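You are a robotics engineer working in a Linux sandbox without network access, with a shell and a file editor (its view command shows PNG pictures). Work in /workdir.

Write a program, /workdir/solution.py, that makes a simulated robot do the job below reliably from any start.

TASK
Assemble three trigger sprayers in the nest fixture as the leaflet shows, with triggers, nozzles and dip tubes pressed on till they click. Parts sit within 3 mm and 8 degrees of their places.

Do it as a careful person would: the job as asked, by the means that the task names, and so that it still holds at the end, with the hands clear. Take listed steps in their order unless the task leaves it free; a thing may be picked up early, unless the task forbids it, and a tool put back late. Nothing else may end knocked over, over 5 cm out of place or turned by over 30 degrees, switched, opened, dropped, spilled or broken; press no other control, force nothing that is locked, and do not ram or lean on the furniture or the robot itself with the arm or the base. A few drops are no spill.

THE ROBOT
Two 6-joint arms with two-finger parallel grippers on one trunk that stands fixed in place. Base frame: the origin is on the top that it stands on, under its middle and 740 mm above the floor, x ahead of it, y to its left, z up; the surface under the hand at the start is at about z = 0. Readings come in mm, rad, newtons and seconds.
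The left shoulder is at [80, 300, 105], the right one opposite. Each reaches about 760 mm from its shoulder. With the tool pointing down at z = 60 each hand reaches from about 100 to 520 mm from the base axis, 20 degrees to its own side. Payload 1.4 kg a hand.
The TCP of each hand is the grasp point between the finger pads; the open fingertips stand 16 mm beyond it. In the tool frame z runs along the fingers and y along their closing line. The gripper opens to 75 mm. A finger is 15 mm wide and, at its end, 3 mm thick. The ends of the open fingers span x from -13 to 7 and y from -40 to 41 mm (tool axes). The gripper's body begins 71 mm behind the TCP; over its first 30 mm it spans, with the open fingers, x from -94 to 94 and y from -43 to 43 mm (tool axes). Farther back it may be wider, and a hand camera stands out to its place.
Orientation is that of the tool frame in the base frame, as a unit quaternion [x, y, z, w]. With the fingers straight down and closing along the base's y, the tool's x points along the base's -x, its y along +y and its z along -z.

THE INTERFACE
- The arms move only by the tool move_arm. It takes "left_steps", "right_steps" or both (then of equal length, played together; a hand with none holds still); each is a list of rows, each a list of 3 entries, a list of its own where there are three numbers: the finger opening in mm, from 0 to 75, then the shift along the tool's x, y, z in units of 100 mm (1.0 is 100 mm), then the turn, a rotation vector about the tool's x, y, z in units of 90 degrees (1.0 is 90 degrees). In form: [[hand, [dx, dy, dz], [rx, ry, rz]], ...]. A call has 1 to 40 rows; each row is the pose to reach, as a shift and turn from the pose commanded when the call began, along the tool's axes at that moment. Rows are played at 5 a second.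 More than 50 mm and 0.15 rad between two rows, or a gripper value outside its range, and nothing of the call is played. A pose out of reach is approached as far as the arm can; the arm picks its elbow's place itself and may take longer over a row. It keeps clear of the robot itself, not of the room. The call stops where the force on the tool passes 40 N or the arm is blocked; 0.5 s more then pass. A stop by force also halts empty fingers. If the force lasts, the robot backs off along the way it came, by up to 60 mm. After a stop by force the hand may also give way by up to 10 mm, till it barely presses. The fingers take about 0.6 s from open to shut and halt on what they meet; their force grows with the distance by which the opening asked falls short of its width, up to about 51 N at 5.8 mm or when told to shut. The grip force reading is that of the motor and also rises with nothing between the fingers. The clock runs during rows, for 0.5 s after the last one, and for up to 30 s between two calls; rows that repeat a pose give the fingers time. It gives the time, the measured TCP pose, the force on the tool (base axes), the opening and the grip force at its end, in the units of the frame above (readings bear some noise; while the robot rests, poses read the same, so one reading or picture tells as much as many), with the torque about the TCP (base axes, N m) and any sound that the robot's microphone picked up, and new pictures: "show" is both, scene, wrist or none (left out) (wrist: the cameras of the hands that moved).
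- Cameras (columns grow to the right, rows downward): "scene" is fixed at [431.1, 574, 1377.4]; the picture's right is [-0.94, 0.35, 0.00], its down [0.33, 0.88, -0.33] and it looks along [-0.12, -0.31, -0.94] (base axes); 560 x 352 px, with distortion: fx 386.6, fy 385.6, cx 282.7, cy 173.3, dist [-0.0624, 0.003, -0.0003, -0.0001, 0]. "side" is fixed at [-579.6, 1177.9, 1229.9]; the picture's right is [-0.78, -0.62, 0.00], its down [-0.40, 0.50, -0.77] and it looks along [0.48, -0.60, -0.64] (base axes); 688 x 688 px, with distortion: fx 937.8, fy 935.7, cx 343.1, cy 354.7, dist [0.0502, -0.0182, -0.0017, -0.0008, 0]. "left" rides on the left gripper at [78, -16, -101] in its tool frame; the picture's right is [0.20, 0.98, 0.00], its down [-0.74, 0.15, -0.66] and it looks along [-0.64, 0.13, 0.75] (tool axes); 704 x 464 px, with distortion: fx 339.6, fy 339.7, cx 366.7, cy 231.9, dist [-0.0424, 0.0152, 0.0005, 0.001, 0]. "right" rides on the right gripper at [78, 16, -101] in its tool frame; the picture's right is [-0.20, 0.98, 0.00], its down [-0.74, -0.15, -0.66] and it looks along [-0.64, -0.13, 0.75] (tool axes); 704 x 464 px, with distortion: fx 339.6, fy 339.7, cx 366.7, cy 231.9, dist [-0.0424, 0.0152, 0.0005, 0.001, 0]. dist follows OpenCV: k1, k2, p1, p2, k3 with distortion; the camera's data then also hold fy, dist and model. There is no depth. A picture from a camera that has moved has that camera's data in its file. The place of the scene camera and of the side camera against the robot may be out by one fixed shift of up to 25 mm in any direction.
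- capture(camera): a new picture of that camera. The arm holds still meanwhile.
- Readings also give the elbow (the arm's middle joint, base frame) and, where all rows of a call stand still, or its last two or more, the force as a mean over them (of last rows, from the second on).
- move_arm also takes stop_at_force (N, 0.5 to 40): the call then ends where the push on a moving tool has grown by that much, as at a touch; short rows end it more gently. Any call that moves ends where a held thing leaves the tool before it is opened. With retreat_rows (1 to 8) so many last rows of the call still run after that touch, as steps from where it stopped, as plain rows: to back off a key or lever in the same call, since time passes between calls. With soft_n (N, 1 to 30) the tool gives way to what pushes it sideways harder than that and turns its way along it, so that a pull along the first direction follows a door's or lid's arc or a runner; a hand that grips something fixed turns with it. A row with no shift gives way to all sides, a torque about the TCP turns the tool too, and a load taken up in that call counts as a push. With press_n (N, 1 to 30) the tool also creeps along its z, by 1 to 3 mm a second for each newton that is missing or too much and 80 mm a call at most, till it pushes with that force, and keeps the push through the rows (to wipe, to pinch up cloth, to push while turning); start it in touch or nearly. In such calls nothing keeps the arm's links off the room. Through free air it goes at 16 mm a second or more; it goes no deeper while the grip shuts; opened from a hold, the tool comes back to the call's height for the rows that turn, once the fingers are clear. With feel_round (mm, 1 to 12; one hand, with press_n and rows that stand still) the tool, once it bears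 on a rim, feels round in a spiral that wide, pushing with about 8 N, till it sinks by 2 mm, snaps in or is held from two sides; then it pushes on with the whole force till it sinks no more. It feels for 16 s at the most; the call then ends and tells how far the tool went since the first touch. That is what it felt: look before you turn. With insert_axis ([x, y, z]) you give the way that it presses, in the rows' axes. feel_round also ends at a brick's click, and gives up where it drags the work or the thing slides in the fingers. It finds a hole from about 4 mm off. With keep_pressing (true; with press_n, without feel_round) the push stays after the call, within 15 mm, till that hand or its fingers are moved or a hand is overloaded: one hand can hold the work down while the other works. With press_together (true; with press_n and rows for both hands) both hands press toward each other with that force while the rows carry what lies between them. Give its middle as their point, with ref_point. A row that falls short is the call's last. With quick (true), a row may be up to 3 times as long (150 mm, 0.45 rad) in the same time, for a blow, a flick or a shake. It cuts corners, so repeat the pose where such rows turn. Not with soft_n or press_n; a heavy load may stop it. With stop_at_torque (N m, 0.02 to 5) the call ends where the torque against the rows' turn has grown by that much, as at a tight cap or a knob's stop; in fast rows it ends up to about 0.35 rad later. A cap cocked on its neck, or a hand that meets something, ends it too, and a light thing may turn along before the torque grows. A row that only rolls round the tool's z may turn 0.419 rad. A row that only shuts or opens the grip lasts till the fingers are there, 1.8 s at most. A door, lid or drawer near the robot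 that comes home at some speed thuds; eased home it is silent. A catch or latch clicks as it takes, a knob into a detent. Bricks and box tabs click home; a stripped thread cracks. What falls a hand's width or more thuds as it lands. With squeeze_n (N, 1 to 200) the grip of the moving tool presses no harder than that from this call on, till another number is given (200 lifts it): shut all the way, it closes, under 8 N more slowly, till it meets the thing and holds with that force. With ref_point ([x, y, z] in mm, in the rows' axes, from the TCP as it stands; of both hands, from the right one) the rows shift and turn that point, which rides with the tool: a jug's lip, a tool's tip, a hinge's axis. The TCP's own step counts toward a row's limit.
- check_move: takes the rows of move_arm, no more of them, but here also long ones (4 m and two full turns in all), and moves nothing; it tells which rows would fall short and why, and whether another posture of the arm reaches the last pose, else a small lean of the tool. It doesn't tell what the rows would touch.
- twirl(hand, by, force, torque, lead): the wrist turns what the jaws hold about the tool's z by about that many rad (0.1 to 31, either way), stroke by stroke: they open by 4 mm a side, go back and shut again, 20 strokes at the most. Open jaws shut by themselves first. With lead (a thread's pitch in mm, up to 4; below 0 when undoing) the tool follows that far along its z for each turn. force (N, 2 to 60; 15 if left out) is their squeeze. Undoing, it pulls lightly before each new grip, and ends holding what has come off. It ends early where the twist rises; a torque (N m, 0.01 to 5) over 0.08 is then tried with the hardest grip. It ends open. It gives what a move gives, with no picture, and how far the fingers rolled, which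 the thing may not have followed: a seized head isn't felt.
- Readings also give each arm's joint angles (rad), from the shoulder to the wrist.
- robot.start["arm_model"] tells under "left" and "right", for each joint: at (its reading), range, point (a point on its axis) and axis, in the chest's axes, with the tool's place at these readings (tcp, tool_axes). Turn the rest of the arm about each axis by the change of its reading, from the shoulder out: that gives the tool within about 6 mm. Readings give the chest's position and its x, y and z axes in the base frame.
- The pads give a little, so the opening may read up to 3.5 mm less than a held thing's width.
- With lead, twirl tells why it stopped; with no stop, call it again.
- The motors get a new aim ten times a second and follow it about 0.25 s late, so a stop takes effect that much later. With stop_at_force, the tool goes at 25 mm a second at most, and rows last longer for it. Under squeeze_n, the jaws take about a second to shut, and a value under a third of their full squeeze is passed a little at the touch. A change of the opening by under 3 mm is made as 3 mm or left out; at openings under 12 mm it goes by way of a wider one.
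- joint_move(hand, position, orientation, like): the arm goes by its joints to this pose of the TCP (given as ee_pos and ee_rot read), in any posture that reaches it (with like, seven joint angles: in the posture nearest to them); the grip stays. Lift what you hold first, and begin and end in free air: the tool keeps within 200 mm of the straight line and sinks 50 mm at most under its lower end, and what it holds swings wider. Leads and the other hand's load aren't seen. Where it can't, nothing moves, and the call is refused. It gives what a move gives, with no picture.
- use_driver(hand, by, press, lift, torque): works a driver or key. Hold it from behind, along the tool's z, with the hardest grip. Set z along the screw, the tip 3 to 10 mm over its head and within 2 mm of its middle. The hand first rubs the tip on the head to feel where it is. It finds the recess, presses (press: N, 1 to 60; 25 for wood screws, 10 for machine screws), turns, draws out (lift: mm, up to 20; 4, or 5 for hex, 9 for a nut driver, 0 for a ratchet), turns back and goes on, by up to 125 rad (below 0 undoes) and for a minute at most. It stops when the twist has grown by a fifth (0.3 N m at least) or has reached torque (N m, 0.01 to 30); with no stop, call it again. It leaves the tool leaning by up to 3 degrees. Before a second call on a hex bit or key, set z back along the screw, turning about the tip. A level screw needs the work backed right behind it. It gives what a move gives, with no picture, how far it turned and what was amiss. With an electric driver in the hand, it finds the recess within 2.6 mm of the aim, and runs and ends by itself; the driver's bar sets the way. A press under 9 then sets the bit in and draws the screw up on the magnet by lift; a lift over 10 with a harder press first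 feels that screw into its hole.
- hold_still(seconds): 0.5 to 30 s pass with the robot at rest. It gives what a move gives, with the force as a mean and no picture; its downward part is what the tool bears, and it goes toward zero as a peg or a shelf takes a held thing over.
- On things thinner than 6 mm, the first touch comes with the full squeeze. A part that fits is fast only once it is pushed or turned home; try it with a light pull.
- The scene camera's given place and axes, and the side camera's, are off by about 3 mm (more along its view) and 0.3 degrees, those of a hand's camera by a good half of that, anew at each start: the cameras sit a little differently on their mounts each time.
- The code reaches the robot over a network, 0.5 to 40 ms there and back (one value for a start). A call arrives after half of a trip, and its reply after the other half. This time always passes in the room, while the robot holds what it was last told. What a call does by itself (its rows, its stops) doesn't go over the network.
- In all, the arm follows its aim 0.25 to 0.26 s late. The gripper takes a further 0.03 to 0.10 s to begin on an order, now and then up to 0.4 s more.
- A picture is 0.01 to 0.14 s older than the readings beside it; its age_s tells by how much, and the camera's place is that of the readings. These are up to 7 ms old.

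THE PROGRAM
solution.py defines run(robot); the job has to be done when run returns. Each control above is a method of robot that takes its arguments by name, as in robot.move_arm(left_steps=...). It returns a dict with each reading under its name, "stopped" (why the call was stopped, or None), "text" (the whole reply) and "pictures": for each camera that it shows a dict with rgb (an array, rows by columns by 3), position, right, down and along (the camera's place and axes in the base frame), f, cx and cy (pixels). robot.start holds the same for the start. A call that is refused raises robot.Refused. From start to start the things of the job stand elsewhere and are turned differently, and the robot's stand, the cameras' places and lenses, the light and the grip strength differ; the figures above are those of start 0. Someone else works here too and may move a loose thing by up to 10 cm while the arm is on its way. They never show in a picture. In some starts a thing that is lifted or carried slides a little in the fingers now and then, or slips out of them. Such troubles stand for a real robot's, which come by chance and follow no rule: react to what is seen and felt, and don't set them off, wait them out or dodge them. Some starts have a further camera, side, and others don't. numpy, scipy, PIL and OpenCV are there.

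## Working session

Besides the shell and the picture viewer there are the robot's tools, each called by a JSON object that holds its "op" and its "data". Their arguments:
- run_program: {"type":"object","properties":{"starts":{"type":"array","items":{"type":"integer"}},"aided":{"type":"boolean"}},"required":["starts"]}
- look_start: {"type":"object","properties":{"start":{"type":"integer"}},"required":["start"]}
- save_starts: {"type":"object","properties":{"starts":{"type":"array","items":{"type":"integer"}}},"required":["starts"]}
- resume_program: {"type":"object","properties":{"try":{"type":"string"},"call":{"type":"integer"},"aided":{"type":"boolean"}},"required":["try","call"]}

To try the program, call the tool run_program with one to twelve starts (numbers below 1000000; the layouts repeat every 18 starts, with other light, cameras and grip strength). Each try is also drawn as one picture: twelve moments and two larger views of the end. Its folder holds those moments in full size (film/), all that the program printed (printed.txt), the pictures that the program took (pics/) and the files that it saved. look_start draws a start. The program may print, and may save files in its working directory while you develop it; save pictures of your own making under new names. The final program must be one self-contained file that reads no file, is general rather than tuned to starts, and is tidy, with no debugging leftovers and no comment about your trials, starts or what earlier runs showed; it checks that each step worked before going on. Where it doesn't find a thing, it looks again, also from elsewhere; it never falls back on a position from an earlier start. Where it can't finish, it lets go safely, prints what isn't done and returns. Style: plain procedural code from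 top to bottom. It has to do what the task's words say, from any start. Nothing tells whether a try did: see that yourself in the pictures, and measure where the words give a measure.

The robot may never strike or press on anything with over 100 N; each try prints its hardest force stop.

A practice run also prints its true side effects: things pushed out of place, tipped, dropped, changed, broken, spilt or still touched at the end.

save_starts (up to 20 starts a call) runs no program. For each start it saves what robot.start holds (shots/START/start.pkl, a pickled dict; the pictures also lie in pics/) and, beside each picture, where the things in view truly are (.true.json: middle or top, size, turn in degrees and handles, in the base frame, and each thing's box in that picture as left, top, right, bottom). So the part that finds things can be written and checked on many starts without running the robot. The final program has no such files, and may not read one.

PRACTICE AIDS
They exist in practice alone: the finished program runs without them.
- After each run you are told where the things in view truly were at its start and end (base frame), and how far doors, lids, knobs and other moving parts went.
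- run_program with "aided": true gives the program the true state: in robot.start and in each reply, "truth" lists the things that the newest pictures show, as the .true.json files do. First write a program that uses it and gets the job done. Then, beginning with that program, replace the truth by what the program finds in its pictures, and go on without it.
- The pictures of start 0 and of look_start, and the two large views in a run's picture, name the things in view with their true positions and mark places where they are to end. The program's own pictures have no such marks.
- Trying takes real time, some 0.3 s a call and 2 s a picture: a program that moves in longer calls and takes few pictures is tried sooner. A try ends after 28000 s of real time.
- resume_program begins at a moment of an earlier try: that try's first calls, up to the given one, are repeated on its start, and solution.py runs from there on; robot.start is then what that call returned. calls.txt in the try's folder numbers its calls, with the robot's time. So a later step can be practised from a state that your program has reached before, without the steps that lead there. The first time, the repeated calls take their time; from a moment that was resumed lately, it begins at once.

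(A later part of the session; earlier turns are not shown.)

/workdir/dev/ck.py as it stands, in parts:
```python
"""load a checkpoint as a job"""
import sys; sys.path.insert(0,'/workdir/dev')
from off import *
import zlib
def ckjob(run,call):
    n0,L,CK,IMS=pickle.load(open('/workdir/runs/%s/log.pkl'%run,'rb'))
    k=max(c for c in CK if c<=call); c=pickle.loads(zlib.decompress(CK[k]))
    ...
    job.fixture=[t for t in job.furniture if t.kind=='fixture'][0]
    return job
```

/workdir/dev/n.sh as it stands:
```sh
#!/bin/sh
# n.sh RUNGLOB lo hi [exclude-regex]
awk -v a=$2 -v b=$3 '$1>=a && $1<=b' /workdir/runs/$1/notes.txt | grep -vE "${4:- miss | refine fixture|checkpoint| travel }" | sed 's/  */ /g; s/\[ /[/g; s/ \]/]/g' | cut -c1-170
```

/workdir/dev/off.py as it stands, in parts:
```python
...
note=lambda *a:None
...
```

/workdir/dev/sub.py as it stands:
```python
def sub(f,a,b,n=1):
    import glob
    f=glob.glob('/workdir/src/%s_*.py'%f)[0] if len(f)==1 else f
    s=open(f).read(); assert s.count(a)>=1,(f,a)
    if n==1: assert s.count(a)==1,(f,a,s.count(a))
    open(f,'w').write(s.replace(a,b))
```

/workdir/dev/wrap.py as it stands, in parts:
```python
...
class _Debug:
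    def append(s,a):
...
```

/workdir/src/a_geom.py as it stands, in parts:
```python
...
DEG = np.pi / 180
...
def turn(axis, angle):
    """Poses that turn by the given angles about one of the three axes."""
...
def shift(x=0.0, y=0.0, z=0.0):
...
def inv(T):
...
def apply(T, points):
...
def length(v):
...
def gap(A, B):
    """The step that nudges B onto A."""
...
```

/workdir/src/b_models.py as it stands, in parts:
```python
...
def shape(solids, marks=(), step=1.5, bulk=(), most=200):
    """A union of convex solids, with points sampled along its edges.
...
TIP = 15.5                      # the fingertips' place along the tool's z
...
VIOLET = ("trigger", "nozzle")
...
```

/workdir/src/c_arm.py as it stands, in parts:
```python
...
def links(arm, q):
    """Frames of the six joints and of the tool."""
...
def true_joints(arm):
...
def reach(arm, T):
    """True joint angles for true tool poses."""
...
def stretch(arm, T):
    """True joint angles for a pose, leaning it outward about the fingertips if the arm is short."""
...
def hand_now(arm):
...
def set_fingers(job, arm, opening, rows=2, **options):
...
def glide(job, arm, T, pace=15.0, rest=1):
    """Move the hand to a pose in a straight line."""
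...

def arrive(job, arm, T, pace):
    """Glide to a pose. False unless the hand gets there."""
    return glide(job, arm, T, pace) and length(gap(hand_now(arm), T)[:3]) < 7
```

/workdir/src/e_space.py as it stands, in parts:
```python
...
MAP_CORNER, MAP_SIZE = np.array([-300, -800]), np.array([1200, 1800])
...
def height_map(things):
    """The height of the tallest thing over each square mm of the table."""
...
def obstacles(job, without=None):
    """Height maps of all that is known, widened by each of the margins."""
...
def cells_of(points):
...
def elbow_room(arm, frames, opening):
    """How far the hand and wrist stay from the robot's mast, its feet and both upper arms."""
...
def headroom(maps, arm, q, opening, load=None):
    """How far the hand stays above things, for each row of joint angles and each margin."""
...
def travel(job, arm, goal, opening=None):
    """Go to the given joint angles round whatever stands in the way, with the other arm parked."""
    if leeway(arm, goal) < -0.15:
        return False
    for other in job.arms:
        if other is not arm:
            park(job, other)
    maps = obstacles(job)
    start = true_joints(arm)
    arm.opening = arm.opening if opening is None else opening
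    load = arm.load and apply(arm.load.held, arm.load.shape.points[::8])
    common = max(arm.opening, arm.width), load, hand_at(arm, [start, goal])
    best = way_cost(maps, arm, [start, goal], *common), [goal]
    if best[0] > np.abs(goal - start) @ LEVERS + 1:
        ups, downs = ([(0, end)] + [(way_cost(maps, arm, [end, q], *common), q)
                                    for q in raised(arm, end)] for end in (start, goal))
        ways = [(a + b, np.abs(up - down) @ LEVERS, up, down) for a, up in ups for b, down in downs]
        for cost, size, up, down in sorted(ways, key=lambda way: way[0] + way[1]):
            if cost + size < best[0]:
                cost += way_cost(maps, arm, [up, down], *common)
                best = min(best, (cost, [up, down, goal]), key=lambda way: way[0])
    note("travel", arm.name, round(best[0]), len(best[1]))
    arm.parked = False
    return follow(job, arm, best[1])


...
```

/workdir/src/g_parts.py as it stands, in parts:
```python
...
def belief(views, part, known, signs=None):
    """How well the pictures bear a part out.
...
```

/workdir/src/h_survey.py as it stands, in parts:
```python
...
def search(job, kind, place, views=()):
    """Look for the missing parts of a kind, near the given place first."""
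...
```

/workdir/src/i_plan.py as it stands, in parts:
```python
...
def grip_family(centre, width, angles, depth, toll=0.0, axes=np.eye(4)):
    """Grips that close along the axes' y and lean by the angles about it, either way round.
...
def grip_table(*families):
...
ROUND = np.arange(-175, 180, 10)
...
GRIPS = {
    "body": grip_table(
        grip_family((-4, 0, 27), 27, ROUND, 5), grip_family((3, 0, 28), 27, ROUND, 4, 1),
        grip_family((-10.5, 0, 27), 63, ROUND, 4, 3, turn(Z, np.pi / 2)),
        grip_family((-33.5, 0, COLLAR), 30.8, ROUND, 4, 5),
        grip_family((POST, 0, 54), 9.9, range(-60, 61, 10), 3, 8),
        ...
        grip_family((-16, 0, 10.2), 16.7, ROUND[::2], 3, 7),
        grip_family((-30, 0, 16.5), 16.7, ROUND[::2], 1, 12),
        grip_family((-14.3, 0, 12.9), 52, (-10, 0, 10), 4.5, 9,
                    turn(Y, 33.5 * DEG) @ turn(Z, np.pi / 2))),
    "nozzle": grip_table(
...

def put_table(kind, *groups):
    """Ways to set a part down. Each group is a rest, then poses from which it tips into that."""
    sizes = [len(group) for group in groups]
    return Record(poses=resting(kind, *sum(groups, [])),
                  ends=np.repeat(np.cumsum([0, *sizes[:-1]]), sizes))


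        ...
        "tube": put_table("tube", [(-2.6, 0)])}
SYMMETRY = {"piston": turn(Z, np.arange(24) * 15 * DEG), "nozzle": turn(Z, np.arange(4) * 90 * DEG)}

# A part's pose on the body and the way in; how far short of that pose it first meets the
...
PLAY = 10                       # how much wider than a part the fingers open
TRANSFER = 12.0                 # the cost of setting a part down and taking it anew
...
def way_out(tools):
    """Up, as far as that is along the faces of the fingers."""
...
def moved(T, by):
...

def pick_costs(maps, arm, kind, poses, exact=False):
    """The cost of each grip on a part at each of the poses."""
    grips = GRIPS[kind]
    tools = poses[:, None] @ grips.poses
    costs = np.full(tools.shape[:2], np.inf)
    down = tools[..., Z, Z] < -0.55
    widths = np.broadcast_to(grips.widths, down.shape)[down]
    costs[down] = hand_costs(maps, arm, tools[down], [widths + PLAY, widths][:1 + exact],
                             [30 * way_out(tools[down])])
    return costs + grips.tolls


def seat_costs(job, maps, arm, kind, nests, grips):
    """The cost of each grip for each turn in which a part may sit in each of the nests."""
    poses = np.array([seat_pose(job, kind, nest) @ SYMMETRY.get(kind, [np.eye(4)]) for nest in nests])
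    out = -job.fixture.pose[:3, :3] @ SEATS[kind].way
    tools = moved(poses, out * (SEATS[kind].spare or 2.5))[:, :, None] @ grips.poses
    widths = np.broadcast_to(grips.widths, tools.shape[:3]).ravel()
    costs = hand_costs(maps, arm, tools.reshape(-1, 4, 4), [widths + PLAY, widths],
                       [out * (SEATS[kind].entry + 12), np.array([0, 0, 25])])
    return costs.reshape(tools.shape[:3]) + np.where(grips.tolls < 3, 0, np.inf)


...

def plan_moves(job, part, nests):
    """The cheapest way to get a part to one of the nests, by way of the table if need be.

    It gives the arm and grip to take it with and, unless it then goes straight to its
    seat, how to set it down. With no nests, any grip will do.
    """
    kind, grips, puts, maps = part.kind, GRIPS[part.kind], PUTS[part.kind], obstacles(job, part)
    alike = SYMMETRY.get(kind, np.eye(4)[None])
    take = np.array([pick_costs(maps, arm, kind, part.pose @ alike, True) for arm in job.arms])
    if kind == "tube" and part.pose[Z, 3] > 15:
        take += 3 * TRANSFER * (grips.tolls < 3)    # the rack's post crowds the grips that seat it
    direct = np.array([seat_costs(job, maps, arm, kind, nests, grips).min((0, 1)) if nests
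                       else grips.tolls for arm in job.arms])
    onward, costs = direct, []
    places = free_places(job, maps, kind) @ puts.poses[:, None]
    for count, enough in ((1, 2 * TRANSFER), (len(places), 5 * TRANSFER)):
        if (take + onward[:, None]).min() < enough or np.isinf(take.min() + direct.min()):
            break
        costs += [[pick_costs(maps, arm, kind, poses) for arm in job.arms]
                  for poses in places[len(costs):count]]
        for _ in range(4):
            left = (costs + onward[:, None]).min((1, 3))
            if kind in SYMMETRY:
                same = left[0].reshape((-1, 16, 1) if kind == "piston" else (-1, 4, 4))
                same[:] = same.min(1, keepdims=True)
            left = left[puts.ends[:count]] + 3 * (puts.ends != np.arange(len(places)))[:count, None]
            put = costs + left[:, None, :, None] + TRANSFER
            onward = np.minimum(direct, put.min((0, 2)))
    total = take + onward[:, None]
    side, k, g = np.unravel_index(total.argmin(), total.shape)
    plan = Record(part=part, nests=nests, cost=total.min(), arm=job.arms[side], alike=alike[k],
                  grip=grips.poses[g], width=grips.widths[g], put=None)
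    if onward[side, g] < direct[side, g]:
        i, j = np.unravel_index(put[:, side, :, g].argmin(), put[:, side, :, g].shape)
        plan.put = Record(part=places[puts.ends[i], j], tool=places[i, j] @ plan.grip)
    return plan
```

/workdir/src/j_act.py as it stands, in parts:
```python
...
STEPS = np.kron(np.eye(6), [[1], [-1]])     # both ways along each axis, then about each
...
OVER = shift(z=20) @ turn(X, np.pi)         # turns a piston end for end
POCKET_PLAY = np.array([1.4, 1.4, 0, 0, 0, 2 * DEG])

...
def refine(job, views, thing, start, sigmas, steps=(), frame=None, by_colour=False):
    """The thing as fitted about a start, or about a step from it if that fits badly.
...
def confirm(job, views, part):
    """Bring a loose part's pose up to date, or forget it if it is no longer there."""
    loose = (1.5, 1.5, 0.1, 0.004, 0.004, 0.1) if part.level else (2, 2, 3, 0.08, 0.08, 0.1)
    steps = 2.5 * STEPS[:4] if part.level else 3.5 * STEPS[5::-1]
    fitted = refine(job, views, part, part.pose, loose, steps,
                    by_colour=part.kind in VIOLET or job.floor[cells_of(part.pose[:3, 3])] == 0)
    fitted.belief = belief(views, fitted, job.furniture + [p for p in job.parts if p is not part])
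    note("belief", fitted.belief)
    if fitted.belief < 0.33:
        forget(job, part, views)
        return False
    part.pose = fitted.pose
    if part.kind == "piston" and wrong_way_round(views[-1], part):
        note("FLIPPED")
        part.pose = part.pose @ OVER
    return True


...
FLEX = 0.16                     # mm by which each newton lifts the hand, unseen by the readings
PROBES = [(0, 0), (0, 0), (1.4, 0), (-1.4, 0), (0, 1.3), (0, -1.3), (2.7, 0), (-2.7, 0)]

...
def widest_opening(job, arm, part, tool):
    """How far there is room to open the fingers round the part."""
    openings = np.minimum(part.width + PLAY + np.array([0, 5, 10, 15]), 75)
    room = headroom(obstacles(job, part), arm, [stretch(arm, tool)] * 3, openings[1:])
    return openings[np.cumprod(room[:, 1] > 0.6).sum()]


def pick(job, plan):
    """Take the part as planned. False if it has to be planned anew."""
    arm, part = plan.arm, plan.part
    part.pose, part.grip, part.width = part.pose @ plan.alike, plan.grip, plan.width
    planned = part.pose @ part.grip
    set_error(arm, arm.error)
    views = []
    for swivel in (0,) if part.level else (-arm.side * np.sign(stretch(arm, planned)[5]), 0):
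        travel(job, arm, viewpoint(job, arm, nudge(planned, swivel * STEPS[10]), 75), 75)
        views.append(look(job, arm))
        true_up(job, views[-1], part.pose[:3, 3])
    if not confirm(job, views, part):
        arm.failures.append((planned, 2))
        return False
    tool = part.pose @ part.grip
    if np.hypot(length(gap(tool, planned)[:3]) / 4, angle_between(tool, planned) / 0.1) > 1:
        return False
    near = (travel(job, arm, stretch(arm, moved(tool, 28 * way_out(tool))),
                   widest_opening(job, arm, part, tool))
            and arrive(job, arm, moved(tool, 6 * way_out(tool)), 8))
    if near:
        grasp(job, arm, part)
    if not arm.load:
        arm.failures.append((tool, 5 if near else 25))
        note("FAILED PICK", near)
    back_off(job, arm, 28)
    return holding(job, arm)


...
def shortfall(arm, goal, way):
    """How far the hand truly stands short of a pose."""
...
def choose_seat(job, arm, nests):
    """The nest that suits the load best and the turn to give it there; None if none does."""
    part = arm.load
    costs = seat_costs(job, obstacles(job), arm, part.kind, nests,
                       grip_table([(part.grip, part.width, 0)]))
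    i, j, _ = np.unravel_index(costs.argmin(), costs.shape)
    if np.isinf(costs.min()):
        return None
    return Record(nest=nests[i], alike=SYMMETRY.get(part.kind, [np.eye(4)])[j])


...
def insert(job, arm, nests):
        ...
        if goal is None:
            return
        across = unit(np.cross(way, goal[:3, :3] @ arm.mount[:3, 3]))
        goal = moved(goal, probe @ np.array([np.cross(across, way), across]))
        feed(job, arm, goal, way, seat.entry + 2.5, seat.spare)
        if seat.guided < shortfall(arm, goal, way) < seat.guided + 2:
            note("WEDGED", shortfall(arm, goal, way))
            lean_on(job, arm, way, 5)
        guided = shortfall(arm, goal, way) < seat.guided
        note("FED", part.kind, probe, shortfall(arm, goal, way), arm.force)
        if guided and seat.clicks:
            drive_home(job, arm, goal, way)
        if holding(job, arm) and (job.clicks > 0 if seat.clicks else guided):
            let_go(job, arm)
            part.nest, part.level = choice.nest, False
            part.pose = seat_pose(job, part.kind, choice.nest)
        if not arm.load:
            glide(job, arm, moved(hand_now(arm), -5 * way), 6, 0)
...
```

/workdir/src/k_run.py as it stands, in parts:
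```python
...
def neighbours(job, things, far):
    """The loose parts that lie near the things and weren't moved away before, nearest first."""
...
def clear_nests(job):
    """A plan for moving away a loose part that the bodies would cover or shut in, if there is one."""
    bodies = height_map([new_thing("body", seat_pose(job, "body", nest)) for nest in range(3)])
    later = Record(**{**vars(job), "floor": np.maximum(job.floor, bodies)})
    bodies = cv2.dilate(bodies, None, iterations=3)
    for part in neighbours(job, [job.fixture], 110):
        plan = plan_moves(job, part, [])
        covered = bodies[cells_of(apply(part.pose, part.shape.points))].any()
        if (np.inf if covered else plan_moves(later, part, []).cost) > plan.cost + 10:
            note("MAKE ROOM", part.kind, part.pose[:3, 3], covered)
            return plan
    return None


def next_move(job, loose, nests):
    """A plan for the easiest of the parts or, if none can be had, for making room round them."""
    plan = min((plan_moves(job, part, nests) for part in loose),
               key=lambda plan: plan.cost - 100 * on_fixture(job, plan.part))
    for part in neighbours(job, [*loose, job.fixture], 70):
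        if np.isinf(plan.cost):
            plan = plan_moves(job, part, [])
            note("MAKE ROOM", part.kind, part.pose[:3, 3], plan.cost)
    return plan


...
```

View /workdir/view/a.png

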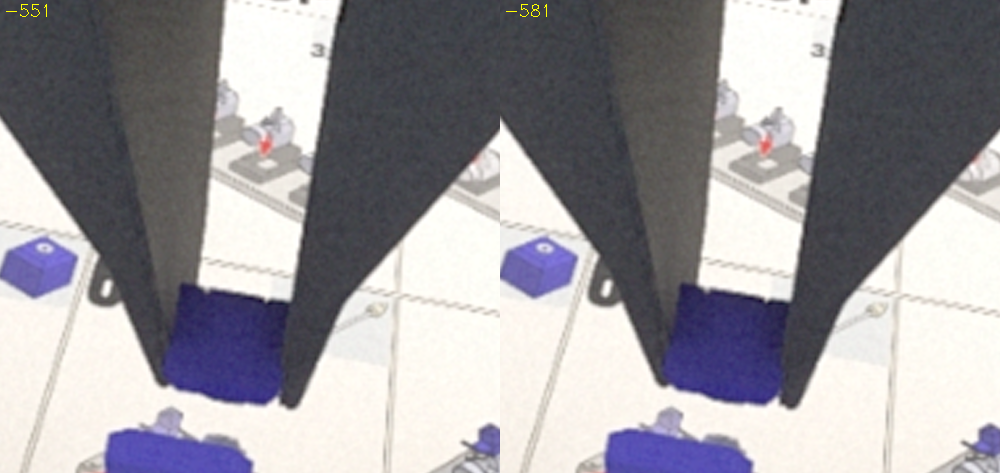

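```bash
cd /workdir && dev/n.sh 025_start92 145 154 "checkpoint|travel"; python3 dev/ov.py 025_start92 "146,149,154,157" 4 350 "piston"; cat > dev/t12.py <<'EOF'
import glob,re,numpy as np
from collections import defaultdict
D=defaultdict(list)
for run in sorted(glob.glob('runs/025*')+glob.glob('runs/021*')):
    N=open(run+'/notes.txt').read().split('\n'); last=None
    for i,l in enumerate(N):
        if ' in ' in l and '[' in l: last=np.array(re.search(r'\[(.*?)\]',l).group(1).split(),float) if l.split()[1]=='in' else last
        if ' FED ' in l:
            k=l.split()[2]; ok=not any('RETRY' in m for m in N[i:i+3])
            lat=np.hypot(last[1],last[2] if k=='tube' else last[0])
            if ok: D[k].append(lat)
for k in D: print(k,len(D[k]),np.sort(D[k])[-8:].round(1))
EOF
python3 dev/t12.py
```

```text
145 miss 396 [-0.6 0.4 -1.9] [-0.8 1.2 3.6 0.2 -1.6 7.] [0.4 -1.6 -0.3]
146 refine parts tray 0.56 41.66 [-1.3 -0.2 -0.4 0. 0. -0.]
146 refine piston 0.83 58.94 [-0.3 0.1 0. 0. 0. -0.4]
146 belief 0.80
146 dot 0.70 0.54149866
147 miss 53 [-0.8 0.5 1.2] [0.1 -1.6 -2.9 7. -0.8 0.9] [-0.5 -0.4 1.7]
148 miss 29 [-0.4 -0. -1.] [0.3 3.7 -4.3 4.5 -0.2 2.4] [1.5 -2.1 1.2]
149 refine piston 0.79 72.94 [0.3 0.6 -0.2 -0. 0. -0.2]
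150 miss 9 [-0.9 -0.5 -1.3] [1.7 2.7 -1. 1.4 -0.9 -1.4] [0.1 0.3 -0.8]
153 grip piston [-0.3 0.3 -0.4 -0.1 -0.1 -0.1] 8.20 9.60 [0.4 -0.6 -0.1]
154 refine piston 0.56 49.47 [0.8 -1. 3.2 0.5 0.5 -0.]
154 held piston 0.56 [-2.7 -0.2 -2.1 -0. 0.7 0.]
body 72 [0.9 0.9 0.9 0.9 1.  1.2 1.3 1.3]
piston 72 [1.  1.  1.1 1.1 1.1 1.1 1.2 1.3]
trigger 69 [1.2 1.3 1.3 1.4 1.5 1.6 1.8 3.9]
nozzle 67 [1.1 1.1 1.2 1.2 1.5 1.6 3.2 5.9]
tube 67 [1.5 1.7 2.1 2.2 2.4 2.6 2.7 3.1]
```

View /workdir/view/a.png

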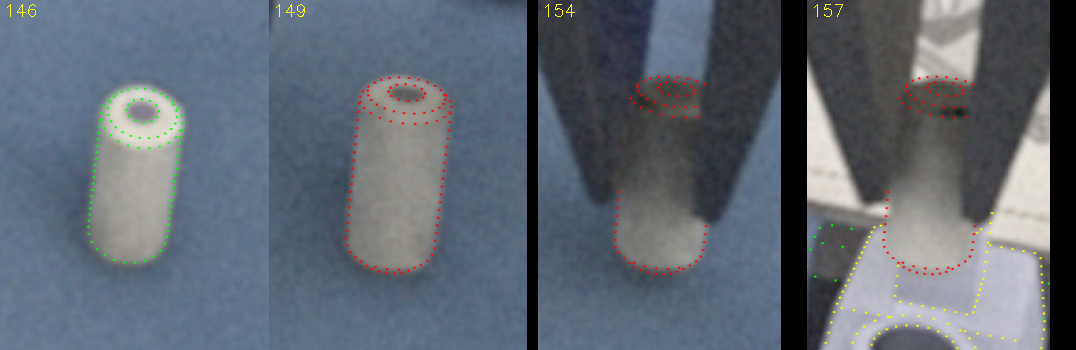

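```bash
cd /workdir && cat > dev/t12.py <<'EOF'
import glob,re,numpy as np
from collections import Counter
D=Counter()
for run in sorted(glob.glob('runs/025*')+glob.glob('runs/021*')+glob.glob('runs/020*')):
    N=open(run+'/notes.txt').read().split('\n'); n=0
    for i,l in enumerate(N):
        if ' PLAN ' in l: n=0
        if ' in ' in l and '[' in l: last=np.array(re.search(r'\[(.*?)\]',l).group(1).split(),float) if l.split()[1]=='in' else last
        if ' FED ' in l:
            k=l.split()[2]; n+=1
            nxt=next(m for m in N[i+1:]+['0 PLAN'] if 'RETRY' in m or 'PLAN' in m or m.split()[1:2]==['body'])
            if 'RETRY' not in nxt: D[k,n]+=1
            if 'RETRY' not in nxt and k!='tube' and (n>2 or np.hypot(*last[:2])>2.5): print(run,l,last,n)
print(sorted(D.items()))
EOF
python3 dev/t12.py
```

```text
runs/020_start20 202 FED piston (1.4, 0) 4.77 [-5.8  0.2  7.5] [-0.6  0.5  5.4] 3
runs/020_start22 288 FED piston (-1.4, 0) 4.06 [-1.1  0.   1.9] [-0.5  0.2  3.8] 4
runs/020_start22 509 FED piston (1.4, 0) 2.92 [ 0.9 -0.1  0.8] [ 1.5 -0.2  2.8] 3
runs/020_start34 360 FED piston (1.4, 0) 2.39 [0.1 0.  1.5] [-0.6  0.4  2.1] 3
runs/021_start79 210 FED piston (1.4, 0) 3.84 [1.1 1.4 3.1] [-0.2 -0.3  3.3] 3
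runs/021_start85 447 FED trigger (0, 0) 1.10 [-2.3  0.6  4.6] [ 3.6 -1.5  0.4] 1
runs/021_start85 643 FED nozzle (0, 0) 1.74 [-1.5 -0.8  3.5] [2.8 1.6 1.2] 1
runs/025_start73 219 FED piston (1.4, 0) 3.85 [-0.4 -0.2  7.5] [-0.4 -0.5  4.6] 3
runs/025_start79 208 FED piston (1.4, 0) 3.27 [0.4 0.3 2.4] [-0.1 -0.8  2.9] 3
[(('body', 1), 89), (('body', 2), 1), (('nozzle', 1), 83), (('piston', 1), 76), (('piston', 2), 7), (('piston', 3), 6), (('piston', 4), 1), (('trigger', 1), 85), (('trigger', 2), 1), (('tube', 1), 71), (('tube', 2), 5), (('tube', 3), 5), (('tube', 5), 1), (('tube', 7), 2)]
```

```bash
cd /workdir && cat > dev/p.py <<'EOF'
from sub import sub
sub('e','''    maps = obstacles(job)
    start = true_joints(arm)
    arm.opening = arm.opening if opening is None else opening
''','''    if opening is not None and opening < arm.opening:
        set_fingers(job, arm, opening, 1)   # the robot guards its body by the opening it starts with
    arm.opening = opening or arm.opening
    maps, start = obstacles(job), true_joints(arm)
''')
sub('c','''


def arrive(job, arm, T, pace):
    """Glide to a pose. False unless the hand gets there."""
    return glide(job, arm, T, pace) and length(gap(hand_now(arm), T)[:3]) < 7
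''','''

def arrive(job, arm, T, pace):
    """Glide to a pose. False unless the hand gets there, without coming down on something."""
    if not glide(job, arm, T, pace):
        return False
    miss = gap(hand_now(arm), T)[:3]
    return length(miss) < 7 and (miss[Z] < 2.5 or arm.force[Z] < 7)
''')
sub('i','''def put_table(''','''def pinches(part):
    """Grips from above across any side of a part as it lies, which will do for moving it away."""
    points = apply(part.pose, part.shape.points)
    foot = shift(*apply(part.pose, [part.shape.middle])[0, :2], points[:, Z].min() + 3.5)
    grips = []
    for yaw, lean, slide in np.mgrid[0:360:15, -20:21:10, -2:3].reshape(3, -1).T:
        tips = (foot @ turn(Z, yaw * DEG) @ shift(0.2 * slide * part.shape.radius)
                @ turn(Y, np.pi - lean * DEG))
        x, y, z = apply(inv(tips), points).T
        met, near = ((np.abs(x) < half) & (z < 0) for half in (5, 8))
        if met.any() and 3 < np.ptp(y[met]) <= np.ptp(y[near]) < 75 - PLAY:
            low, high = y[met].min(), y[met].max()
            skew = np.abs(x[met & (y < low + 1), None] - x[met & (y > high - 1)]).min()
            toll = 6 + abs(slide) + np.ptp(y[near]) - (high - low) + 15 * skew / (high - low)
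            grips.append((inv(part.pose) @ tips @ shift(0, (low + high) / 2, -TIP), high - low, toll))
    return grip_table(grips)


def put_table(''')
sub('i','''SYMMETRY = {"piston": turn(Z, np.arange(24) * 15 * DEG), "nozzle": turn(Z, np.arange(4) * 90 * DEG)}
''','''SYMMETRY = {kind: turn(Z, np.arange(0, 360, {"piston": 15, "nozzle": 90}.get(kind, 360)) * DEG)
            for kind in GRIPS}
''')
sub('i','SYMMETRY.get(kind, [np.eye(4)])','SYMMETRY[kind]')
sub('j','SYMMETRY.get(part.kind, [np.eye(4)])','SYMMETRY[part.kind]')
sub('i','''def pick_costs(maps, arm, kind, poses, exact=False):
    """The cost of each grip on a part at each of the poses."""
    grips = GRIPS[kind]
''','''def pick_costs(maps, arm, grips, poses, exact=False):
    """The cost of each grip on a part at each of the poses."""
''')
sub('i','''def plan_moves(job, part, nests):''','''def cheapest(job, part, grips, take, onward):
    """The plan that takes a part by the arm and grip with the least cost, now and later."""
    total = take + onward[:, None]
    side, k, g = np.unravel_index(total.argmin(), total.shape)
    return Record(part=part, cost=total.min(), take=take[side, k, g], choice=(side, g), nests=[],
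                  arm=job.arms[side], alike=SYMMETRY[part.kind][k], grip=grips.poses[g],
                  width=grips.widths[g], put=None)


def plan_removal(job, part):
    """The cheapest way to take a part by any grip, so as to put it aside."""
    maps, plans = obstacles(job, part), []
    for grips, poses in ((GRIPS[part.kind], part.pose @ SYMMETRY[part.kind]),
                         (pinches(part), part.pose[None])):
        take = np.array([pick_costs(maps, arm, grips, poses, True) for arm in job.arms])
        plans.append(cheapest(job, part, grips, take, np.zeros((2, 1))))
    return min(plans, key=lambda plan: plan.cost)


def plan_moves(job, part, nests):''')
sub('i','''    seat, how to set it down. With no nests, any grip will do.''','''    seat, how to set it down.''')
sub('i','''    alike = SYMMETRY.get(kind, np.eye(4)[None])
    take = np.array([pick_costs(maps, arm, kind, part.pose @ alike, True) for arm in job.arms])
    if kind == "tube" and part.pose[Z, 3] > 15:
        take += 3 * TRANSFER * (grips.tolls < 3)    # the rack's post crowds the grips that seat it
    direct = np.array([seat_costs(job, maps, arm, kind, nests, grips).min((0, 1)) if nests
                       else grips.tolls for arm in job.arms])
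''','''    take = np.array([pick_costs(maps, arm, grips, part.pose @ SYMMETRY[kind], True)
                     for arm in job.arms])
    if kind == "tube" and part.pose[Z, 3] > 15:
        take += 3 * TRANSFER * (grips.tolls < 3)    # the rack's post crowds the grips that seat it
    direct = np.array([seat_costs(job, maps, arm, kind, nests, grips).min((0, 1))
                       for arm in job.arms])
''')
sub('i','[[pick_costs(maps, arm, kind, poses)','[[pick_costs(maps, arm, grips, poses)')
sub('i','''    total = take + onward[:, None]
    side, k, g = np.unravel_index(total.argmin(), total.shape)
    plan = Record(part=part, nests=nests, cost=total.min(), arm=job.arms[side], alike=alike[k],
                  grip=grips.poses[g], width=grips.widths[g], put=None)
''','''    plan = cheapest(job, part, grips, take, onward)
    plan.nests, (side, g) = nests, plan.choice
''')
sub('k','''        plan = plan_moves(job, part, [])
        covered''','''        plan = plan_removal(job, part)
        covered''')
sub('k','plan_moves(later, part, [])','plan_removal(later, part)')
sub('k','''    for part in neighbours(job, [*loose, job.fixture], 70):
        if np.isinf(plan.cost):
            plan = plan_moves(job, part, [])
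''','''    if TRANSFER < plan.take < np.inf and not plan.part.cleared:
        removal = plan_removal(job, plan.part)
        if removal.take + TRANSFER * (not plan.put) + 2 < plan.take:
            note("MAKE ROOM own", plan.take, removal.take)
            return removal
    for part in neighbours(job, [*loose, job.fixture], 70):
        if np.isinf(plan.cost):
            plan = plan_removal(job, part)
''')
sub('j','''POCKET_PLAY =''','''TUMBLES = (shift(z=8) @ np.vstack([turn(Y, np.array([90, 180, 270]) * DEG),     # of a nozzle
                                   turn(X, np.array([90, 270]) * DEG)]) @ shift(z=-8))
POCKET_PLAY =''')
sub('j','''    fitted = refine(job, views, part, part.pose, loose, steps,
                    by_colour=part.kind in VIOLET or job.floor[cells_of(part.pose[:3, 3])] == 0)
    fitted.belief = belief(views, fitted, job.furniture + [p for p in job.parts if p is not part])
    note("belief", fitted.belief)
''','''    others = job.furniture + [other for other in job.parts if other is not part]
    fitted = refine(job, views, part, part.pose, loose, steps,
                    by_colour=part.kind in VIOLET or job.floor[cells_of(part.pose[:3, 3])] == 0)
    fitted.belief = belief(views, fitted, others)
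    note("belief", fitted.belief)
    for pose in fitted.pose @ TUMBLES if part.kind == "nozzle" and fitted.belief < 0.7 else ():
        rival = refine(job, views, part, pose, np.add(loose, 0.3 * STEPS[4]), by_colour=True)
        rival.belief = belief(views, rival, others) - 0.05
        if rival.belief > fitted.belief:
            note("FLIPPED", rival.belief)
            fitted = rival
''')
sub('j','''PROBES = [(0, 0), (0, 0), (1.4, 0), (-1.4, 0), (0, 1.3), (0, -1.3), (2.7, 0), (-2.7, 0)]''',
 '''PROBES = [(0, 0), (0.6, 0), (1.6, 0), (-1.2, 0), (0, 1.3), (0, -1.3)]''')
sub('j','''    openings = np.minimum(part.width + PLAY + np.array([0, 5, 10, 15]), 75)
    room = headroom(obstacles(job, part), arm, [stretch(arm, tool)] * 3, openings[1:])
    return openings[np.cumprod(room[:, 1] > 0.6).sum()]
''','''    openings = np.minimum(part.width + PLAY + np.array([-3, 0, 5, 10, 15]), 75)
    q = np.array([stretch(arm, tool)] * 4)
    room = headroom(obstacles(job, part), arm, q, openings[1:])[range(4), [1, 2, 2, 2]]
    elbows = elbow_room(arm, links(arm, q - arm.error[:6]), openings[1:])
    return openings[np.cumprod((room > 0.6) & (elbows > 12)).sum()]
''')
sub('j','moved(tool, 6 * way_out(tool)), 8))','moved(tool, 6 * way_out(tool)), 3))')
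sub('j','''        guided = shortfall(arm, goal, way) < seat.guided
''','''        astray = length(np.cross(gap(hand_now(arm), goal)[:3], way)) > 4.5
        guided = shortfall(arm, goal, way) < seat.guided and not astray
''')
EOF
cd dev && python3 p.py && cd .. && cat > dev/t12.py <<'EOF'
from ck import *
for run,ck,kind in(('025_start92',356,'trigger'),('025_start87',480,'nozzle'),('025_start79',330,'trigger')):
    job=ckjob(run,ck)
    for a in job.arms: a.failures=[]
    part=[p for p in job.parts if p.kind==kind and p.nest is None][0]
    maps=obstacles(job,part); t=time.time()
    g=pinches(part); print(run,len(g.poses),part.shape.radius)
    for arm in job.arms:
        c=pick_costs(maps,arm,g,part.pose[None],True)[0]
        for k in np.argsort(c)[:5]:
            if np.isinf(c[k]): break
            T=part.pose@g.poses[k]; q=reach(arm,T)
            print(arm.name,k,round(c[k],1),g.tolls[k].round(1),g.widths[k].round(1),(g.poses[k]@shift(z=TIP))[:3,3].round(0),'z',T[:3,2].round(2),'y',g.poses[k][:3,1].round(2),headroom(maps,arm,q[None],g.widths[k]+10).round(1))
    print(time.time()-t, plan_removal(job,part).cost)
EOF
OMP_NUM_THREADS=1 python3 dev/t12.py
```

```text
025_start92 588 27.42047592584782
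left 17 7.3 6.7 54.0 [-17.   0.  10.] z [ 0.17 -0.   -0.98] y [ 0.77 -0.38 -0.51] [[ 2.4  2.4  2.4 -1.2]]
left 16 8.2 7.6 35.4 [-8.  2.  4.] z [ 0.17 -0.   -0.98] y [ 0.77 -0.38 -0.51] [[  2.4   2.4   2.4 -13.6]]
left 42 8.4 6.2 53.4 [-17.   0.  10.] z [ 0.17  0.04 -0.98] y [ 0.83 -0.13 -0.55] [[  2.4   2.4 -11.6 -13.6]]
left 21 10.2 8.0 35.4 [-8.  2.  4.] z [ 0.34 -0.   -0.94] y [ 0.77 -0.38 -0.51] [[  1.3   1.3  -8.9 -28.7]]
left 579 10.3 8.2 34.1 [-8. -1.  4.] z [ 0.17 -0.04 -0.98] y [ 0.66 -0.61 -0.44] [[  2.4   2.  -12.6 -26.5]]
0.1152338981628418 7.320680413637341
025_start87 600 14.337859847271488
left 468 8.5 7.8 23.7 [-2.  2.  3.] z [-0.   -0.17 -0.98] y [-0.57 -0.82 -0.  ] [[  2.5   2.5   2.5 -13.5]]
left 463 9.0 8.1 23.7 [-2.  2.  3.] z [-0. -0. -1.] y [-0.57 -0.82 -0.  ] [[  3.6   3.6   3.6 -12.4]]
left 467 9.1 6.9 23.7 [0. 0. 3.] z [-0.   -0.17 -0.98] y [-0.57 -0.82 -0.  ] [[  2.5   2.5 -11.5 -13.5]]
left 462 9.5 7.1 23.7 [0. 0. 3.] z [-0. -0. -1.] y [-0.57 -0.82 -0.  ] [[  3.6   3.6 -10.4 -12.4]]
left 438 9.6 7.2 24.0 [-2.  2.  3.] z [-0. -0. -1.] y [-0.76 -0.65 -0.  ] [[  3.6   3.6 -12.4 -12.4]]
right 172 8.7 6.1 23.7 [0. 0. 3.] z [ 0.    0.34 -0.94] y [0.57 0.82 0.  ] [[  1.5   1.5  -4.1 -10.8]]
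right 171 10.7 9.6 21.1 [-3.  1.  3.] z [ 0.    0.34 -0.94] y [0.57 0.82 0.  ] [[  1.5   1.5   1.2 -10.4]]
right 514 11.3 8.3 17.6 [-6.  0.  3.] z [ 0. -0. -1.] y [-0.08 -1.   -0.  ] [[  2.1   2.1 -12.4 -12.4]]
right 170 11.4 10.3 19.4 [-6.  2.  3.] z [ 0.    0.34 -0.94] y [0.57 0.82 0.  ] [[ 1.5  1.5  1.5 -9.4]]
right 483 11.8 8.6 19.9 [-3.  0.  3.] z [-0.04  0.17 -0.98] y [-0.34 -0.94 -0.  ] [[  2.5   2.5 -11.4 -12.3]]
0.12152385711669922 8.521907580442104
025_start79 592 27.42047592584782
left 416 18.6 8.4 29.3 [-7. 11.  3.] z [-0.17 -0.3  -0.94] y [ 0.83 -0.04 -0.55] [[1.4 1.4 1.4 1.4]]
left 54 21.3 8.7 30.7 [-4.  4.  2.] z [-0.3  -0.17 -0.94] y [-0.71  0.53  0.47] [[ 1.5  1.5 -1.6 -1.6]]
left 29 28.5 10.8 28.3 [-4.  1.  2.] z [-0.33 -0.09 -0.94] y [-0.57  0.73  0.38] [[ 1.5  1.5 -1.6 -1.6]]
left 25 29.5 16.1 30.3 [-28.  -1.  17.] z [-0.33 -0.09 -0.94] y [-0.57  0.73  0.38] [[1.5 1.5 1.5 0.5]]
left 27 29.9 8.6 31.2 [-14.  -3.   8.] z [-0.33 -0.09 -0.94] y [-0.57  0.73  0.38] [[1.5 1.5 1.5 1.5]]
right 103 10.7 7.1 52.2 [-17.   5.  10.] z [-0.17 -0.3  -0.94] y [-0.83  0.04  0.55] [[1.5 1.5 1.5 1.5]]
right 79 11.6 9.3 29.2 [-6.  8.  2.] z [-0.24 -0.24 -0.94] y [-0.8   0.29  0.53] [[1.5 1.5 1.5 1.5]]
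right 104 12.0 8.4 29.3 [-7. 11.  3.] z [-0.17 -0.3  -0.94] y [-0.83  0.04  0.55] [[1.5 1.5 1.5 1.5]]
right 54 13.0 8.7 30.7 [-4.  4.  2.] z [-0.3  -0.17 -0.94] y [-0.71  0.53  0.47] [[ 1.5  1.5 -1.6 -1.6]]
right 78 13.6 9.0 35.5 [-8.  3.  4.] z [-0.24 -0.24 -0.94] y [-0.8   0.29  0.53] [[ 1.5  1.5 -1.6 -1.6]]
0.11103987693786621 4.863867891852137
```

```bash
cd /workdir && cat > dev/p.py <<'EOF'
from sub import sub
sub('i','''    points = apply(part.pose, part.shape.points)
    foot = shift(*apply(part.pose, [part.shape.middle])[0, :2], points[:, Z].min() + 3.5)
''','''    heights = height_map([part])
    points = np.column_stack([np.argwhere(heights) + MAP_CORNER, heights[heights > 0]])
    foot = shift(*points.mean(0)[:2], apply(part.pose, part.shape.corners)[:, Z].min() + 3.5)
''')
sub('i','''        met, near = ((np.abs(x) < half) & (z < 0) for half in (5, 8))
''','''        met, near = ((0.85 * z - half < x) & (x < half) & (z < 0) for half in (5, 8))
''')
EOF
cd dev && python3 p.py && cd .. && OMP_NUM_THREADS=1 python3 dev/t12.py | head -16; cat dev/t6.py | head -40
```

```text
025_start92 598 27.42047592584782
left 17 7.4 6.8 54.0 [-17.   0.  10.] z [ 0.17 -0.   -0.98] y [ 0.77 -0.38 -0.51] [[ 2.3  2.3  2.3 -1.2]]
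left 42 8.3 6.1 54.2 [-17.  -0.  10.] z [ 0.17  0.04 -0.98] y [ 0.83 -0.13 -0.55] [[  2.3   2.3 -11.7 -13.7]]
left 16 8.4 7.8 35.0 [-8.  2.  4.] z [ 0.17 -0.   -0.98] y [ 0.77 -0.38 -0.51] [[  2.3   2.3   2.3 -13.7]]
left 21 10.3 8.1 35.0 [-8.  2.  4.] z [ 0.34 -0.   -0.94] y [ 0.77 -0.38 -0.51] [[  1.3   1.3  -9.  -28.8]]
left 589 10.4 8.4 34.8 [-9. -1.  4.] z [ 0.17 -0.04 -0.98] y [ 0.66 -0.61 -0.44] [[  2.3   2.  -12.7 -26.5]]
0.12304568290710449 7.387653988100107
025_start87 600 14.337859847271488
left 438 9.8 7.4 23.5 [-2.  2.  3.] z [-0. -0. -1.] y [-0.76 -0.65 -0.  ] [[  3.6   3.6 -12.4 -12.4]]
left 463 10.2 9.4 22.0 [-2.  1.  3.] z [-0. -0. -1.] y [-0.57 -0.82 -0.  ] [[  3.6   3.6   3.6 -12.4]]
left 489 10.3 9.5 18.9 [-6.  1.  3.] z [-0. -0. -1.] y [-0.34 -0.94 -0.  ] [[  3.6   3.6   3.6 -12.4]]
left 468 10.4 9.7 23.0 [-2.  2.  3.] z [-0.   -0.17 -0.98] y [-0.57 -0.82 -0.  ] [[  2.5   2.5   2.5 -13.5]]
left 444 10.7 8.4 23.5 [-4.  5.  3.] z [-0.04 -0.17 -0.98] y [-0.76 -0.65 -0.  ] [[  2.5   2.5  -1.  -13.5]]
right 171 10.3 9.2 23.0 [-2.  2.  3.] z [ 0.    0.34 -0.94] y [0.57 0.82 0.  ] [[  1.5   1.5   1.2 -10.4]]
right 145 10.6 8.3 23.5 [-4.  5.  3.] z [ 0.09  0.33 -0.94] y [0.76 0.65 0.  ] [[  1.5   1.5  -3.1 -10.4]]
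right 172 10.8 8.2 23.0 [0. 0. 3.] z [ 0.    0.34 -0.94] y [0.57 0.82 0.  ] [[  1.5   1.5  -4.1 -10.8]]
"""plans on the surveyed scenes"""
__name__='x'
exec(open('dev/t3.py').read())
def scene_job(run):
    f='/tmp/job%s.pkl'%run[-3:]
    if not os.path.exists(f):
        arms,V,F=scene(run); job=Record(furniture=F,parts=[],floor=height_map(F),table=table_top(V),arms=arms)
        for kind in RESTS: find_parts(job,V,kind)
        pickle.dump(job,open(f,'wb'))
    job=pickle.load(open(f,'rb')); job.fixture=[t for t in job.furniture if t.kind=='fixture'][0]
    for a in job.arms: a.failures=[]
    for p in job.parts: p.cleared=False
    return job
def rehearse(job):
    for kind in SEATS:
        out=[]; t0=time.time()
        for it in range(14):
            nests=open_nests(job,kind); loose=[p for p in job.parts if p.kind==kind and p.nest is None]
            if not loose or not nests: break
            plan=(kind=='body' and clear_nests(job)) or next_move(job,loose,nests); p=plan.part
            if plan.cost>1e6: out.append('NOPLAN %s'%[q.pose[:3,3].round() for q in loose]); break
            T=p.pose@plan.alike@plan.grip; lean=lambda T:'%d'%np.degrees(np.arcsin(-T[2,0]))+('/%d'%np.degrees(np.arcsin(T[2,1])) if abs(T[2,1])>.1 else '')
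            if not plan.nests: out.append('ASIDE(%s@%d,%d)'%(p.kind,*p.pose[:2,3])); p.pose=free_places(job,obstacles(job,p),p.kind)[0]@RESTS[p.kind][0]; p.cleared=True
            elif plan.put: p.pose=plan.put.part; out.append('%s%.0f(%s>%s)'%(plan.arm.name[0],plan.cost,lean(T),lean(plan.put.tool)))
            else:
                c=seat_costs(job,obstacles(job,p),plan.arm,kind,nests,grip_table([(plan.grip,plan.width,0)])); i,j,_=np.unravel_index(c.argmin(),c.shape)
                p.nest=nests[i]; p.pose=seat_pose(job,kind,p.nest); out.append('%s%.0f'%(plan.arm.name[0].upper(),plan.cost)+('*' if kind=='tube' and apply(plan.grip,[(0,0,TIP)])[0,0]>-14.4 else ''))
        for n in open_nests(job,kind): q=new_thing(kind,seat_pose(job,kind,n)); q.nest=n; job.parts.append(q); out.append('MISSING')
        print(kind[:3],*out,'t%.0f'%(time.time()-t0),end=' | ')
    print()
for i in eval(sys.argv[1]):
    job=scene_job(R12[i]); print('s%d'%(int(R12[i][-3:])%18),end=' '); rehearse(job)
```

```bash
cd /workdir && cat > dev/t14.py <<'EOF'
from ck import *
job=ckjob('025_start92',356)
part=[p for p in job.parts if p.kind=='trigger' and p.nest is None][0]
h=height_map([part]); c=np.argwhere(h); lo,hi=c.min(0),c.max(0)+1
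np.set_printoptions(linewidth=250,threshold=100000)
print(h[lo[0]:hi[0]:2,lo[1]:hi[1]:2])
EOF
python3 dev/t14.py; grep -n -A12 "def trigger_shape" src/b_models.py
```

```text
[[ 0  0  0  0  0  0  0  0  0  0  0  0  0  0  0  0  0  0  0  0  0  0  0  0  9  0  0  0]
 [ 0  0  0  0  0  0  0  0  0  0  0  0  0  0  0  0  0  0  0  0  0  0 16 13 11  0  0  0]
 [ 0  0  0  0  0  0  0  0  0  0  0  0  0  0  0  0  0  0  0 16 18 19 17 15 12  9  0  0]
 [ 0  0  0  0  0  0  0  0  0  0  0  0  0  0  0  0  0 13 15 16 17 18 19 16 13 10  0  0]
 [ 0  0  0  0  0  0  0  0  0  0  0  0  0  0  0 11 12 13 14 15 17 18 19 17 14 11  0  0]
 [ 0  0  0  0  0  0  0  0  0  0  0  0  5  7  9 10 11 12 14 15 16 17 19 18 15 12 10  0]
 [ 0  0  0  0  0  0  0  0  0  0  4  4  5  6  8  9 11 12 13 14 16 17 18 19 16 14 11  0]
 [ 0  0  0  0  0  0  0  3  3  3  4  4  5  6  7  9 10 11 13 14 15 16 18 19 18 15 12  9]
 [ 0  0  0  0  0  2  2  3  3  3  3  4  5  5  7  8 10 11 12 13 15 16 17 18 19 16 13 10]
 [ 0  0  4  3  3  2  2  3  3  3  3  4  4  5  6  8  9 10 12 13 14 15 17 18 19  0  0  0]
 [ 4  4  4  3  3  3  2  3  3  3  3  3  4  5  5  7  8 10 11 12 14 15 16  0  0  0  0  0]
 [ 0  4  4  3  3  3  2  2  3  3  3  3  4  4  5  6  8  9 11 12  0  0  0  0  0  0  0  0]
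 [ 0  4  4  4  3  3  3  2  3  3  3  3  4  4  5  6  7  9  0  0  0  0  0  0  0  0  0  0]
 [ 0  5  4  4  3  3  3  2  3  3  3  3  3  4  5  0  0  0  0  0  0  0  0  0  0  0  0  0]
 [ 0  0  4  4  4  3  3  2  2  3  3  3  3  0  0  0  0  0  0  0  0  0  0  0  0  0  0  0]
 [ 0  0  4  4  4  3  3  3  2  3  3  0  0  0  0  0  0  0  0  0  0  0  0  0  0  0  0  0]
 [ 0  0  0  4  4  4  3  3  0  0  0  0  0  0  0  0  0  0  0  0  0  0  0  0  0  0  0  0]
 [ 0  0  0  4  4  4  0  0  0  0  0  0  0  0  0  0  0  0  0  0  0  0  0  0  0  0  0  0]]
174:def trigger_shape():
175-    ribs = [[(x, y, z) for y in (-8.33, 8.33) for z in heights] for x, heights in zip(
176-        np.linspace(-8.33, -37.55, 5),
177-        ((8.3, 12.28), (8.66, 11.5), (10.34, 13.5), (14.5, 17.7), (21.4, 25)))]
178-    hub = square(0, 0, 8.33, 0) + square(0, 0, 8.33, 12.28)
179-    return shape([hub] + [a + b for a, b in zip(ribs, ribs[1:])],
180-                 [(square(0, 0, 5.22, 12.28), (0, 0, 1), 0), (square(0, 0, 6.4, 0), (0, 0, -1), 0)],
181-                 1.2)
182-
183-
184-def nozzle_shape():
185-    return shape([square(0, 0, 8.5, 0) + square(0, 0, 8.5, 13.14) + square(0, 0, 6.6, 15.63)],
186-                 [(ring(0, 0, 15.7, 2.96), (0, 0, 1), -1), (square(0, 0, 4.8, 0), (0, 0, -1), 1)], 1.0)
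```

```bash
cd /workdir && cat > dev/p.py <<'EOF'
from sub import sub
sub('i','''[:, Z].min() + 3.5)
''','''[:, Z].min() + 1.2)
''')
sub('i','''        tips = (foot @ turn(Z, yaw * DEG) @ shift(0.2 * slide * part.shape.radius)
                @ turn(Y, np.pi - lean * DEG))
''','''        tips = (foot @ turn(Z, yaw * DEG) @ shift(slide * part.shape.radius / 5, 0, abs(lean) / 10)
                @ turn(Y, np.pi - lean * DEG))
''')
sub('i','''        met, near = ((0.85 * z - half < x) & (x < half) & (z < 0) for half in (5, 8))
''','''        met, near = ((0.85 * z - 6 - more < x) & (x < 6 + more) & (z < more) for more in (-1, 2))
''')
sub('i','''        grip_family((-30, 0, 16.5), 16.7, ROUND[::2], 1, 12),
        grip_family((-14.3, 0, 12.9), 52, (-10, 0, 10), 4.5, 9,
                    turn(Y, 33.5 * DEG) @ turn(Z, np.pi / 2))),''','''        grip_family((-30, 0, 16.5), 16.7, ROUND[::2], 1, 12)),''')
EOF
cd dev && python3 p.py && cd .. && OMP_NUM_THREADS=1 python3 dev/t12.py | head -10; (OMP_NUM_THREADS=1 python3 dev/t6.py 'range(0,9)' > /tmp/a.txt 2>&1 & OMP_NUM_THREADS=1 python3 dev/t6.py 'range(9,len(R12))' > /tmp/b.txt 2>&1; wait; cat /tmp/a.txt /tmp/b.txt | cut -c1-330)
```

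```text
025_start92 600 27.42047592584782
left 17 7.4 6.8 54.0 [-18.   0.   9.] z [ 0.17 -0.   -0.98] y [ 0.77 -0.38 -0.51] [[ 1.   1.   1.  -2.5]]
left 42 8.3 6.1 54.2 [-17.   0.   9.] z [ 0.17  0.04 -0.98] y [ 0.83 -0.13 -0.55] [[  1.   1. -13. -15.]]
left 519 11.8 9.6 17.3 [-27.  -0.  15.] z [ 0.09 -0.15 -0.98] y [ 0.11 -0.99 -0.07] [[  1.    1.   -4.9 -18.6]]
left 18 12.4 10.3 51.0 [-20.  -4.  11.] z [ 0.17 -0.   -0.98] y [ 0.77 -0.38 -0.51] [[ 1.   1.  -5.9 -5.9]]
left 489 14.0 9.3 18.3 [-27.  -0.  14.] z [ 0. -0. -1.] y [-0.11 -0.99  0.07] [[  1.1   1.1  -4.4 -18. ]]
0.11176085472106934 7.387658223592
025_start87 600 14.337859847271488
left 438 9.8 7.4 23.5 [-2.  2.  1.] z [-0. -0. -1.] y [-0.76 -0.65 -0.  ] [[  1.3   1.3 -14.7 -14.7]]
left 463 10.2 9.4 22.0 [-2.  1.  1.] z [-0. -0. -1.] y [-0.57 -0.82 -0.  ] [[  1.3   1.3   1.3 -14.7]]
s0 bod L0 L1 l13(14>15) l12(15>15) l12(15>15) l12(15>15) l12(15>15) l12(15>15) l12(15>15) l12(15>15) l12(15>15) l12(15>15) l12(15>15) l12(15>15) MISSING t35 | pis L2 R3 R4 t1 | tri L8 L17 r27(6>6) r22(16>16) r22(16>16) r22(16>16) r22(16>16) r22(16>16) r22(16>16) r22(16>16) r22(16>16) r22(16>16) r22(16>16) r22(16>16) MISSING t8 |
s1 bod L0 l12(14>15) l12(15>15) l12(15>15) l12(15>15) l12(15>15) l12(15>15) l12(15>15) l12(15>15) l12(15>15) l12(15>15) l12(15>15) l12(15>15) l12(15>15) MISSING MISSING t36 | pis L2 R2 L2 t2 | tri L13 r19(13>13) r19(13>13) r19(13>13) r19(13>13) r19(13>13) r19(13>13) r19(13>13) r19(13>13) r19(13>13) r19(13>13) r19(13>13) r19(13>1
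s3 bod L1 L1 L3 t4 | pis L2 L2 R2 t2 | tri L8 L10 L16 t1 | noz L2 R5 R13 t1 | tub l24(9>12) L4 l24(10>12) L4 l25(10>12) L5 t2 | 
s5 bod L5 l14(17>35) l12(15>15) l12(4>4) l12(4>4) l12(4>4) l12(4>4) l12(4>4) l12(4>4) l12(4>4) l12(4>4) l12(4>4) l12(4>4) l12(4>4) MISSING MISSING t43 | pis L1 L2 L2 t1 | tri L6 l16(23>23) l16(23>23) l16(23>23) l16(23>23) l16(23>23) l16(23>23) l16(23>23) l16(23>23) l16(23>23) l16(23>23) l16(23>23) l16(23>23) l16(23>23) MISSING M
s6 bod L0 L1 l12(15>15) R3 t11 | pis L2 L2 L2 t2 | tri L5 r15(13>13) L3 r19(-16>-16) L4 t3 | noz L2 L2 L4 t1 | tub l24(9>12) L4 l25(10>12) L4 l25(9>12) L5 t2 | 
s11 bod L1 l12(14>15) R4 l12(14>15) l12(15>15) l12(15>15) l12(15>15) l12(15>15) l12(15>15) l12(15>15) l12(15>15) l12(15>15) l12(15>15) l12(15>15) MISSING t29 | pis L1 L2 L7 t1 | tri L5 r16(6>6) l15(13>13) l15(13>13) l15(13>13) l15(13>13) l15(13>13) l15(13>13) l15(13>13) l15(13>13) l15(13>13) l15(13>13) l15(13>13) l15(13>13) MISS
s12 bod L1 L1 l13(4>4) R0 t9 | pis L2 R2 R2 t1 | tri R8 l19(6>6) L7 r23(16>16) L16 t3 | noz L2 L2 R2 t1 | tub l22(9>12) L4 l23(9>12) L4 l23(9>12) L5 t3 | 
s13 bod R4 L6 l16(24>24) R8 t8 | pis L2 L2 L2 t1 | tri r19(16>16) L10 r19(16>16) L10 r21(3>3) L11 t5 | noz L2 L2 R3 t1 | tub l23(9>12) L4 l23(9>12) L4 l25(10>12) L5 t2 | 
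s14 bod L0 L1 l12(14>15) R1 t10 | pis L2 R2 R6 t1 | tri L7 L9 L10 t1 | noz L2 L3 L7 t1 | tub l22(10>12) L4 l23(10>12) L4 l24(10>12) L5 t2 | 
s17 bod L0 L1 l13(-2>24) R2 t7 | pis R2 L2 L19 t1 | tri l20(3>3) l19(13>13) l19(13>13) l19(13>13) l19(13>13) l19(13>13) l19(13>13) l19(13>13) l19(13>13) l19(13>13) l19(13>13) l19(13>13) l19(13>13) l19(13>13) MISSING MISSING MISSING t22 | noz L2 L2 R4 t1 | tub l22(9>12) L4 l23(9>12) L4 l24(9>12) L4 t3 | 
```

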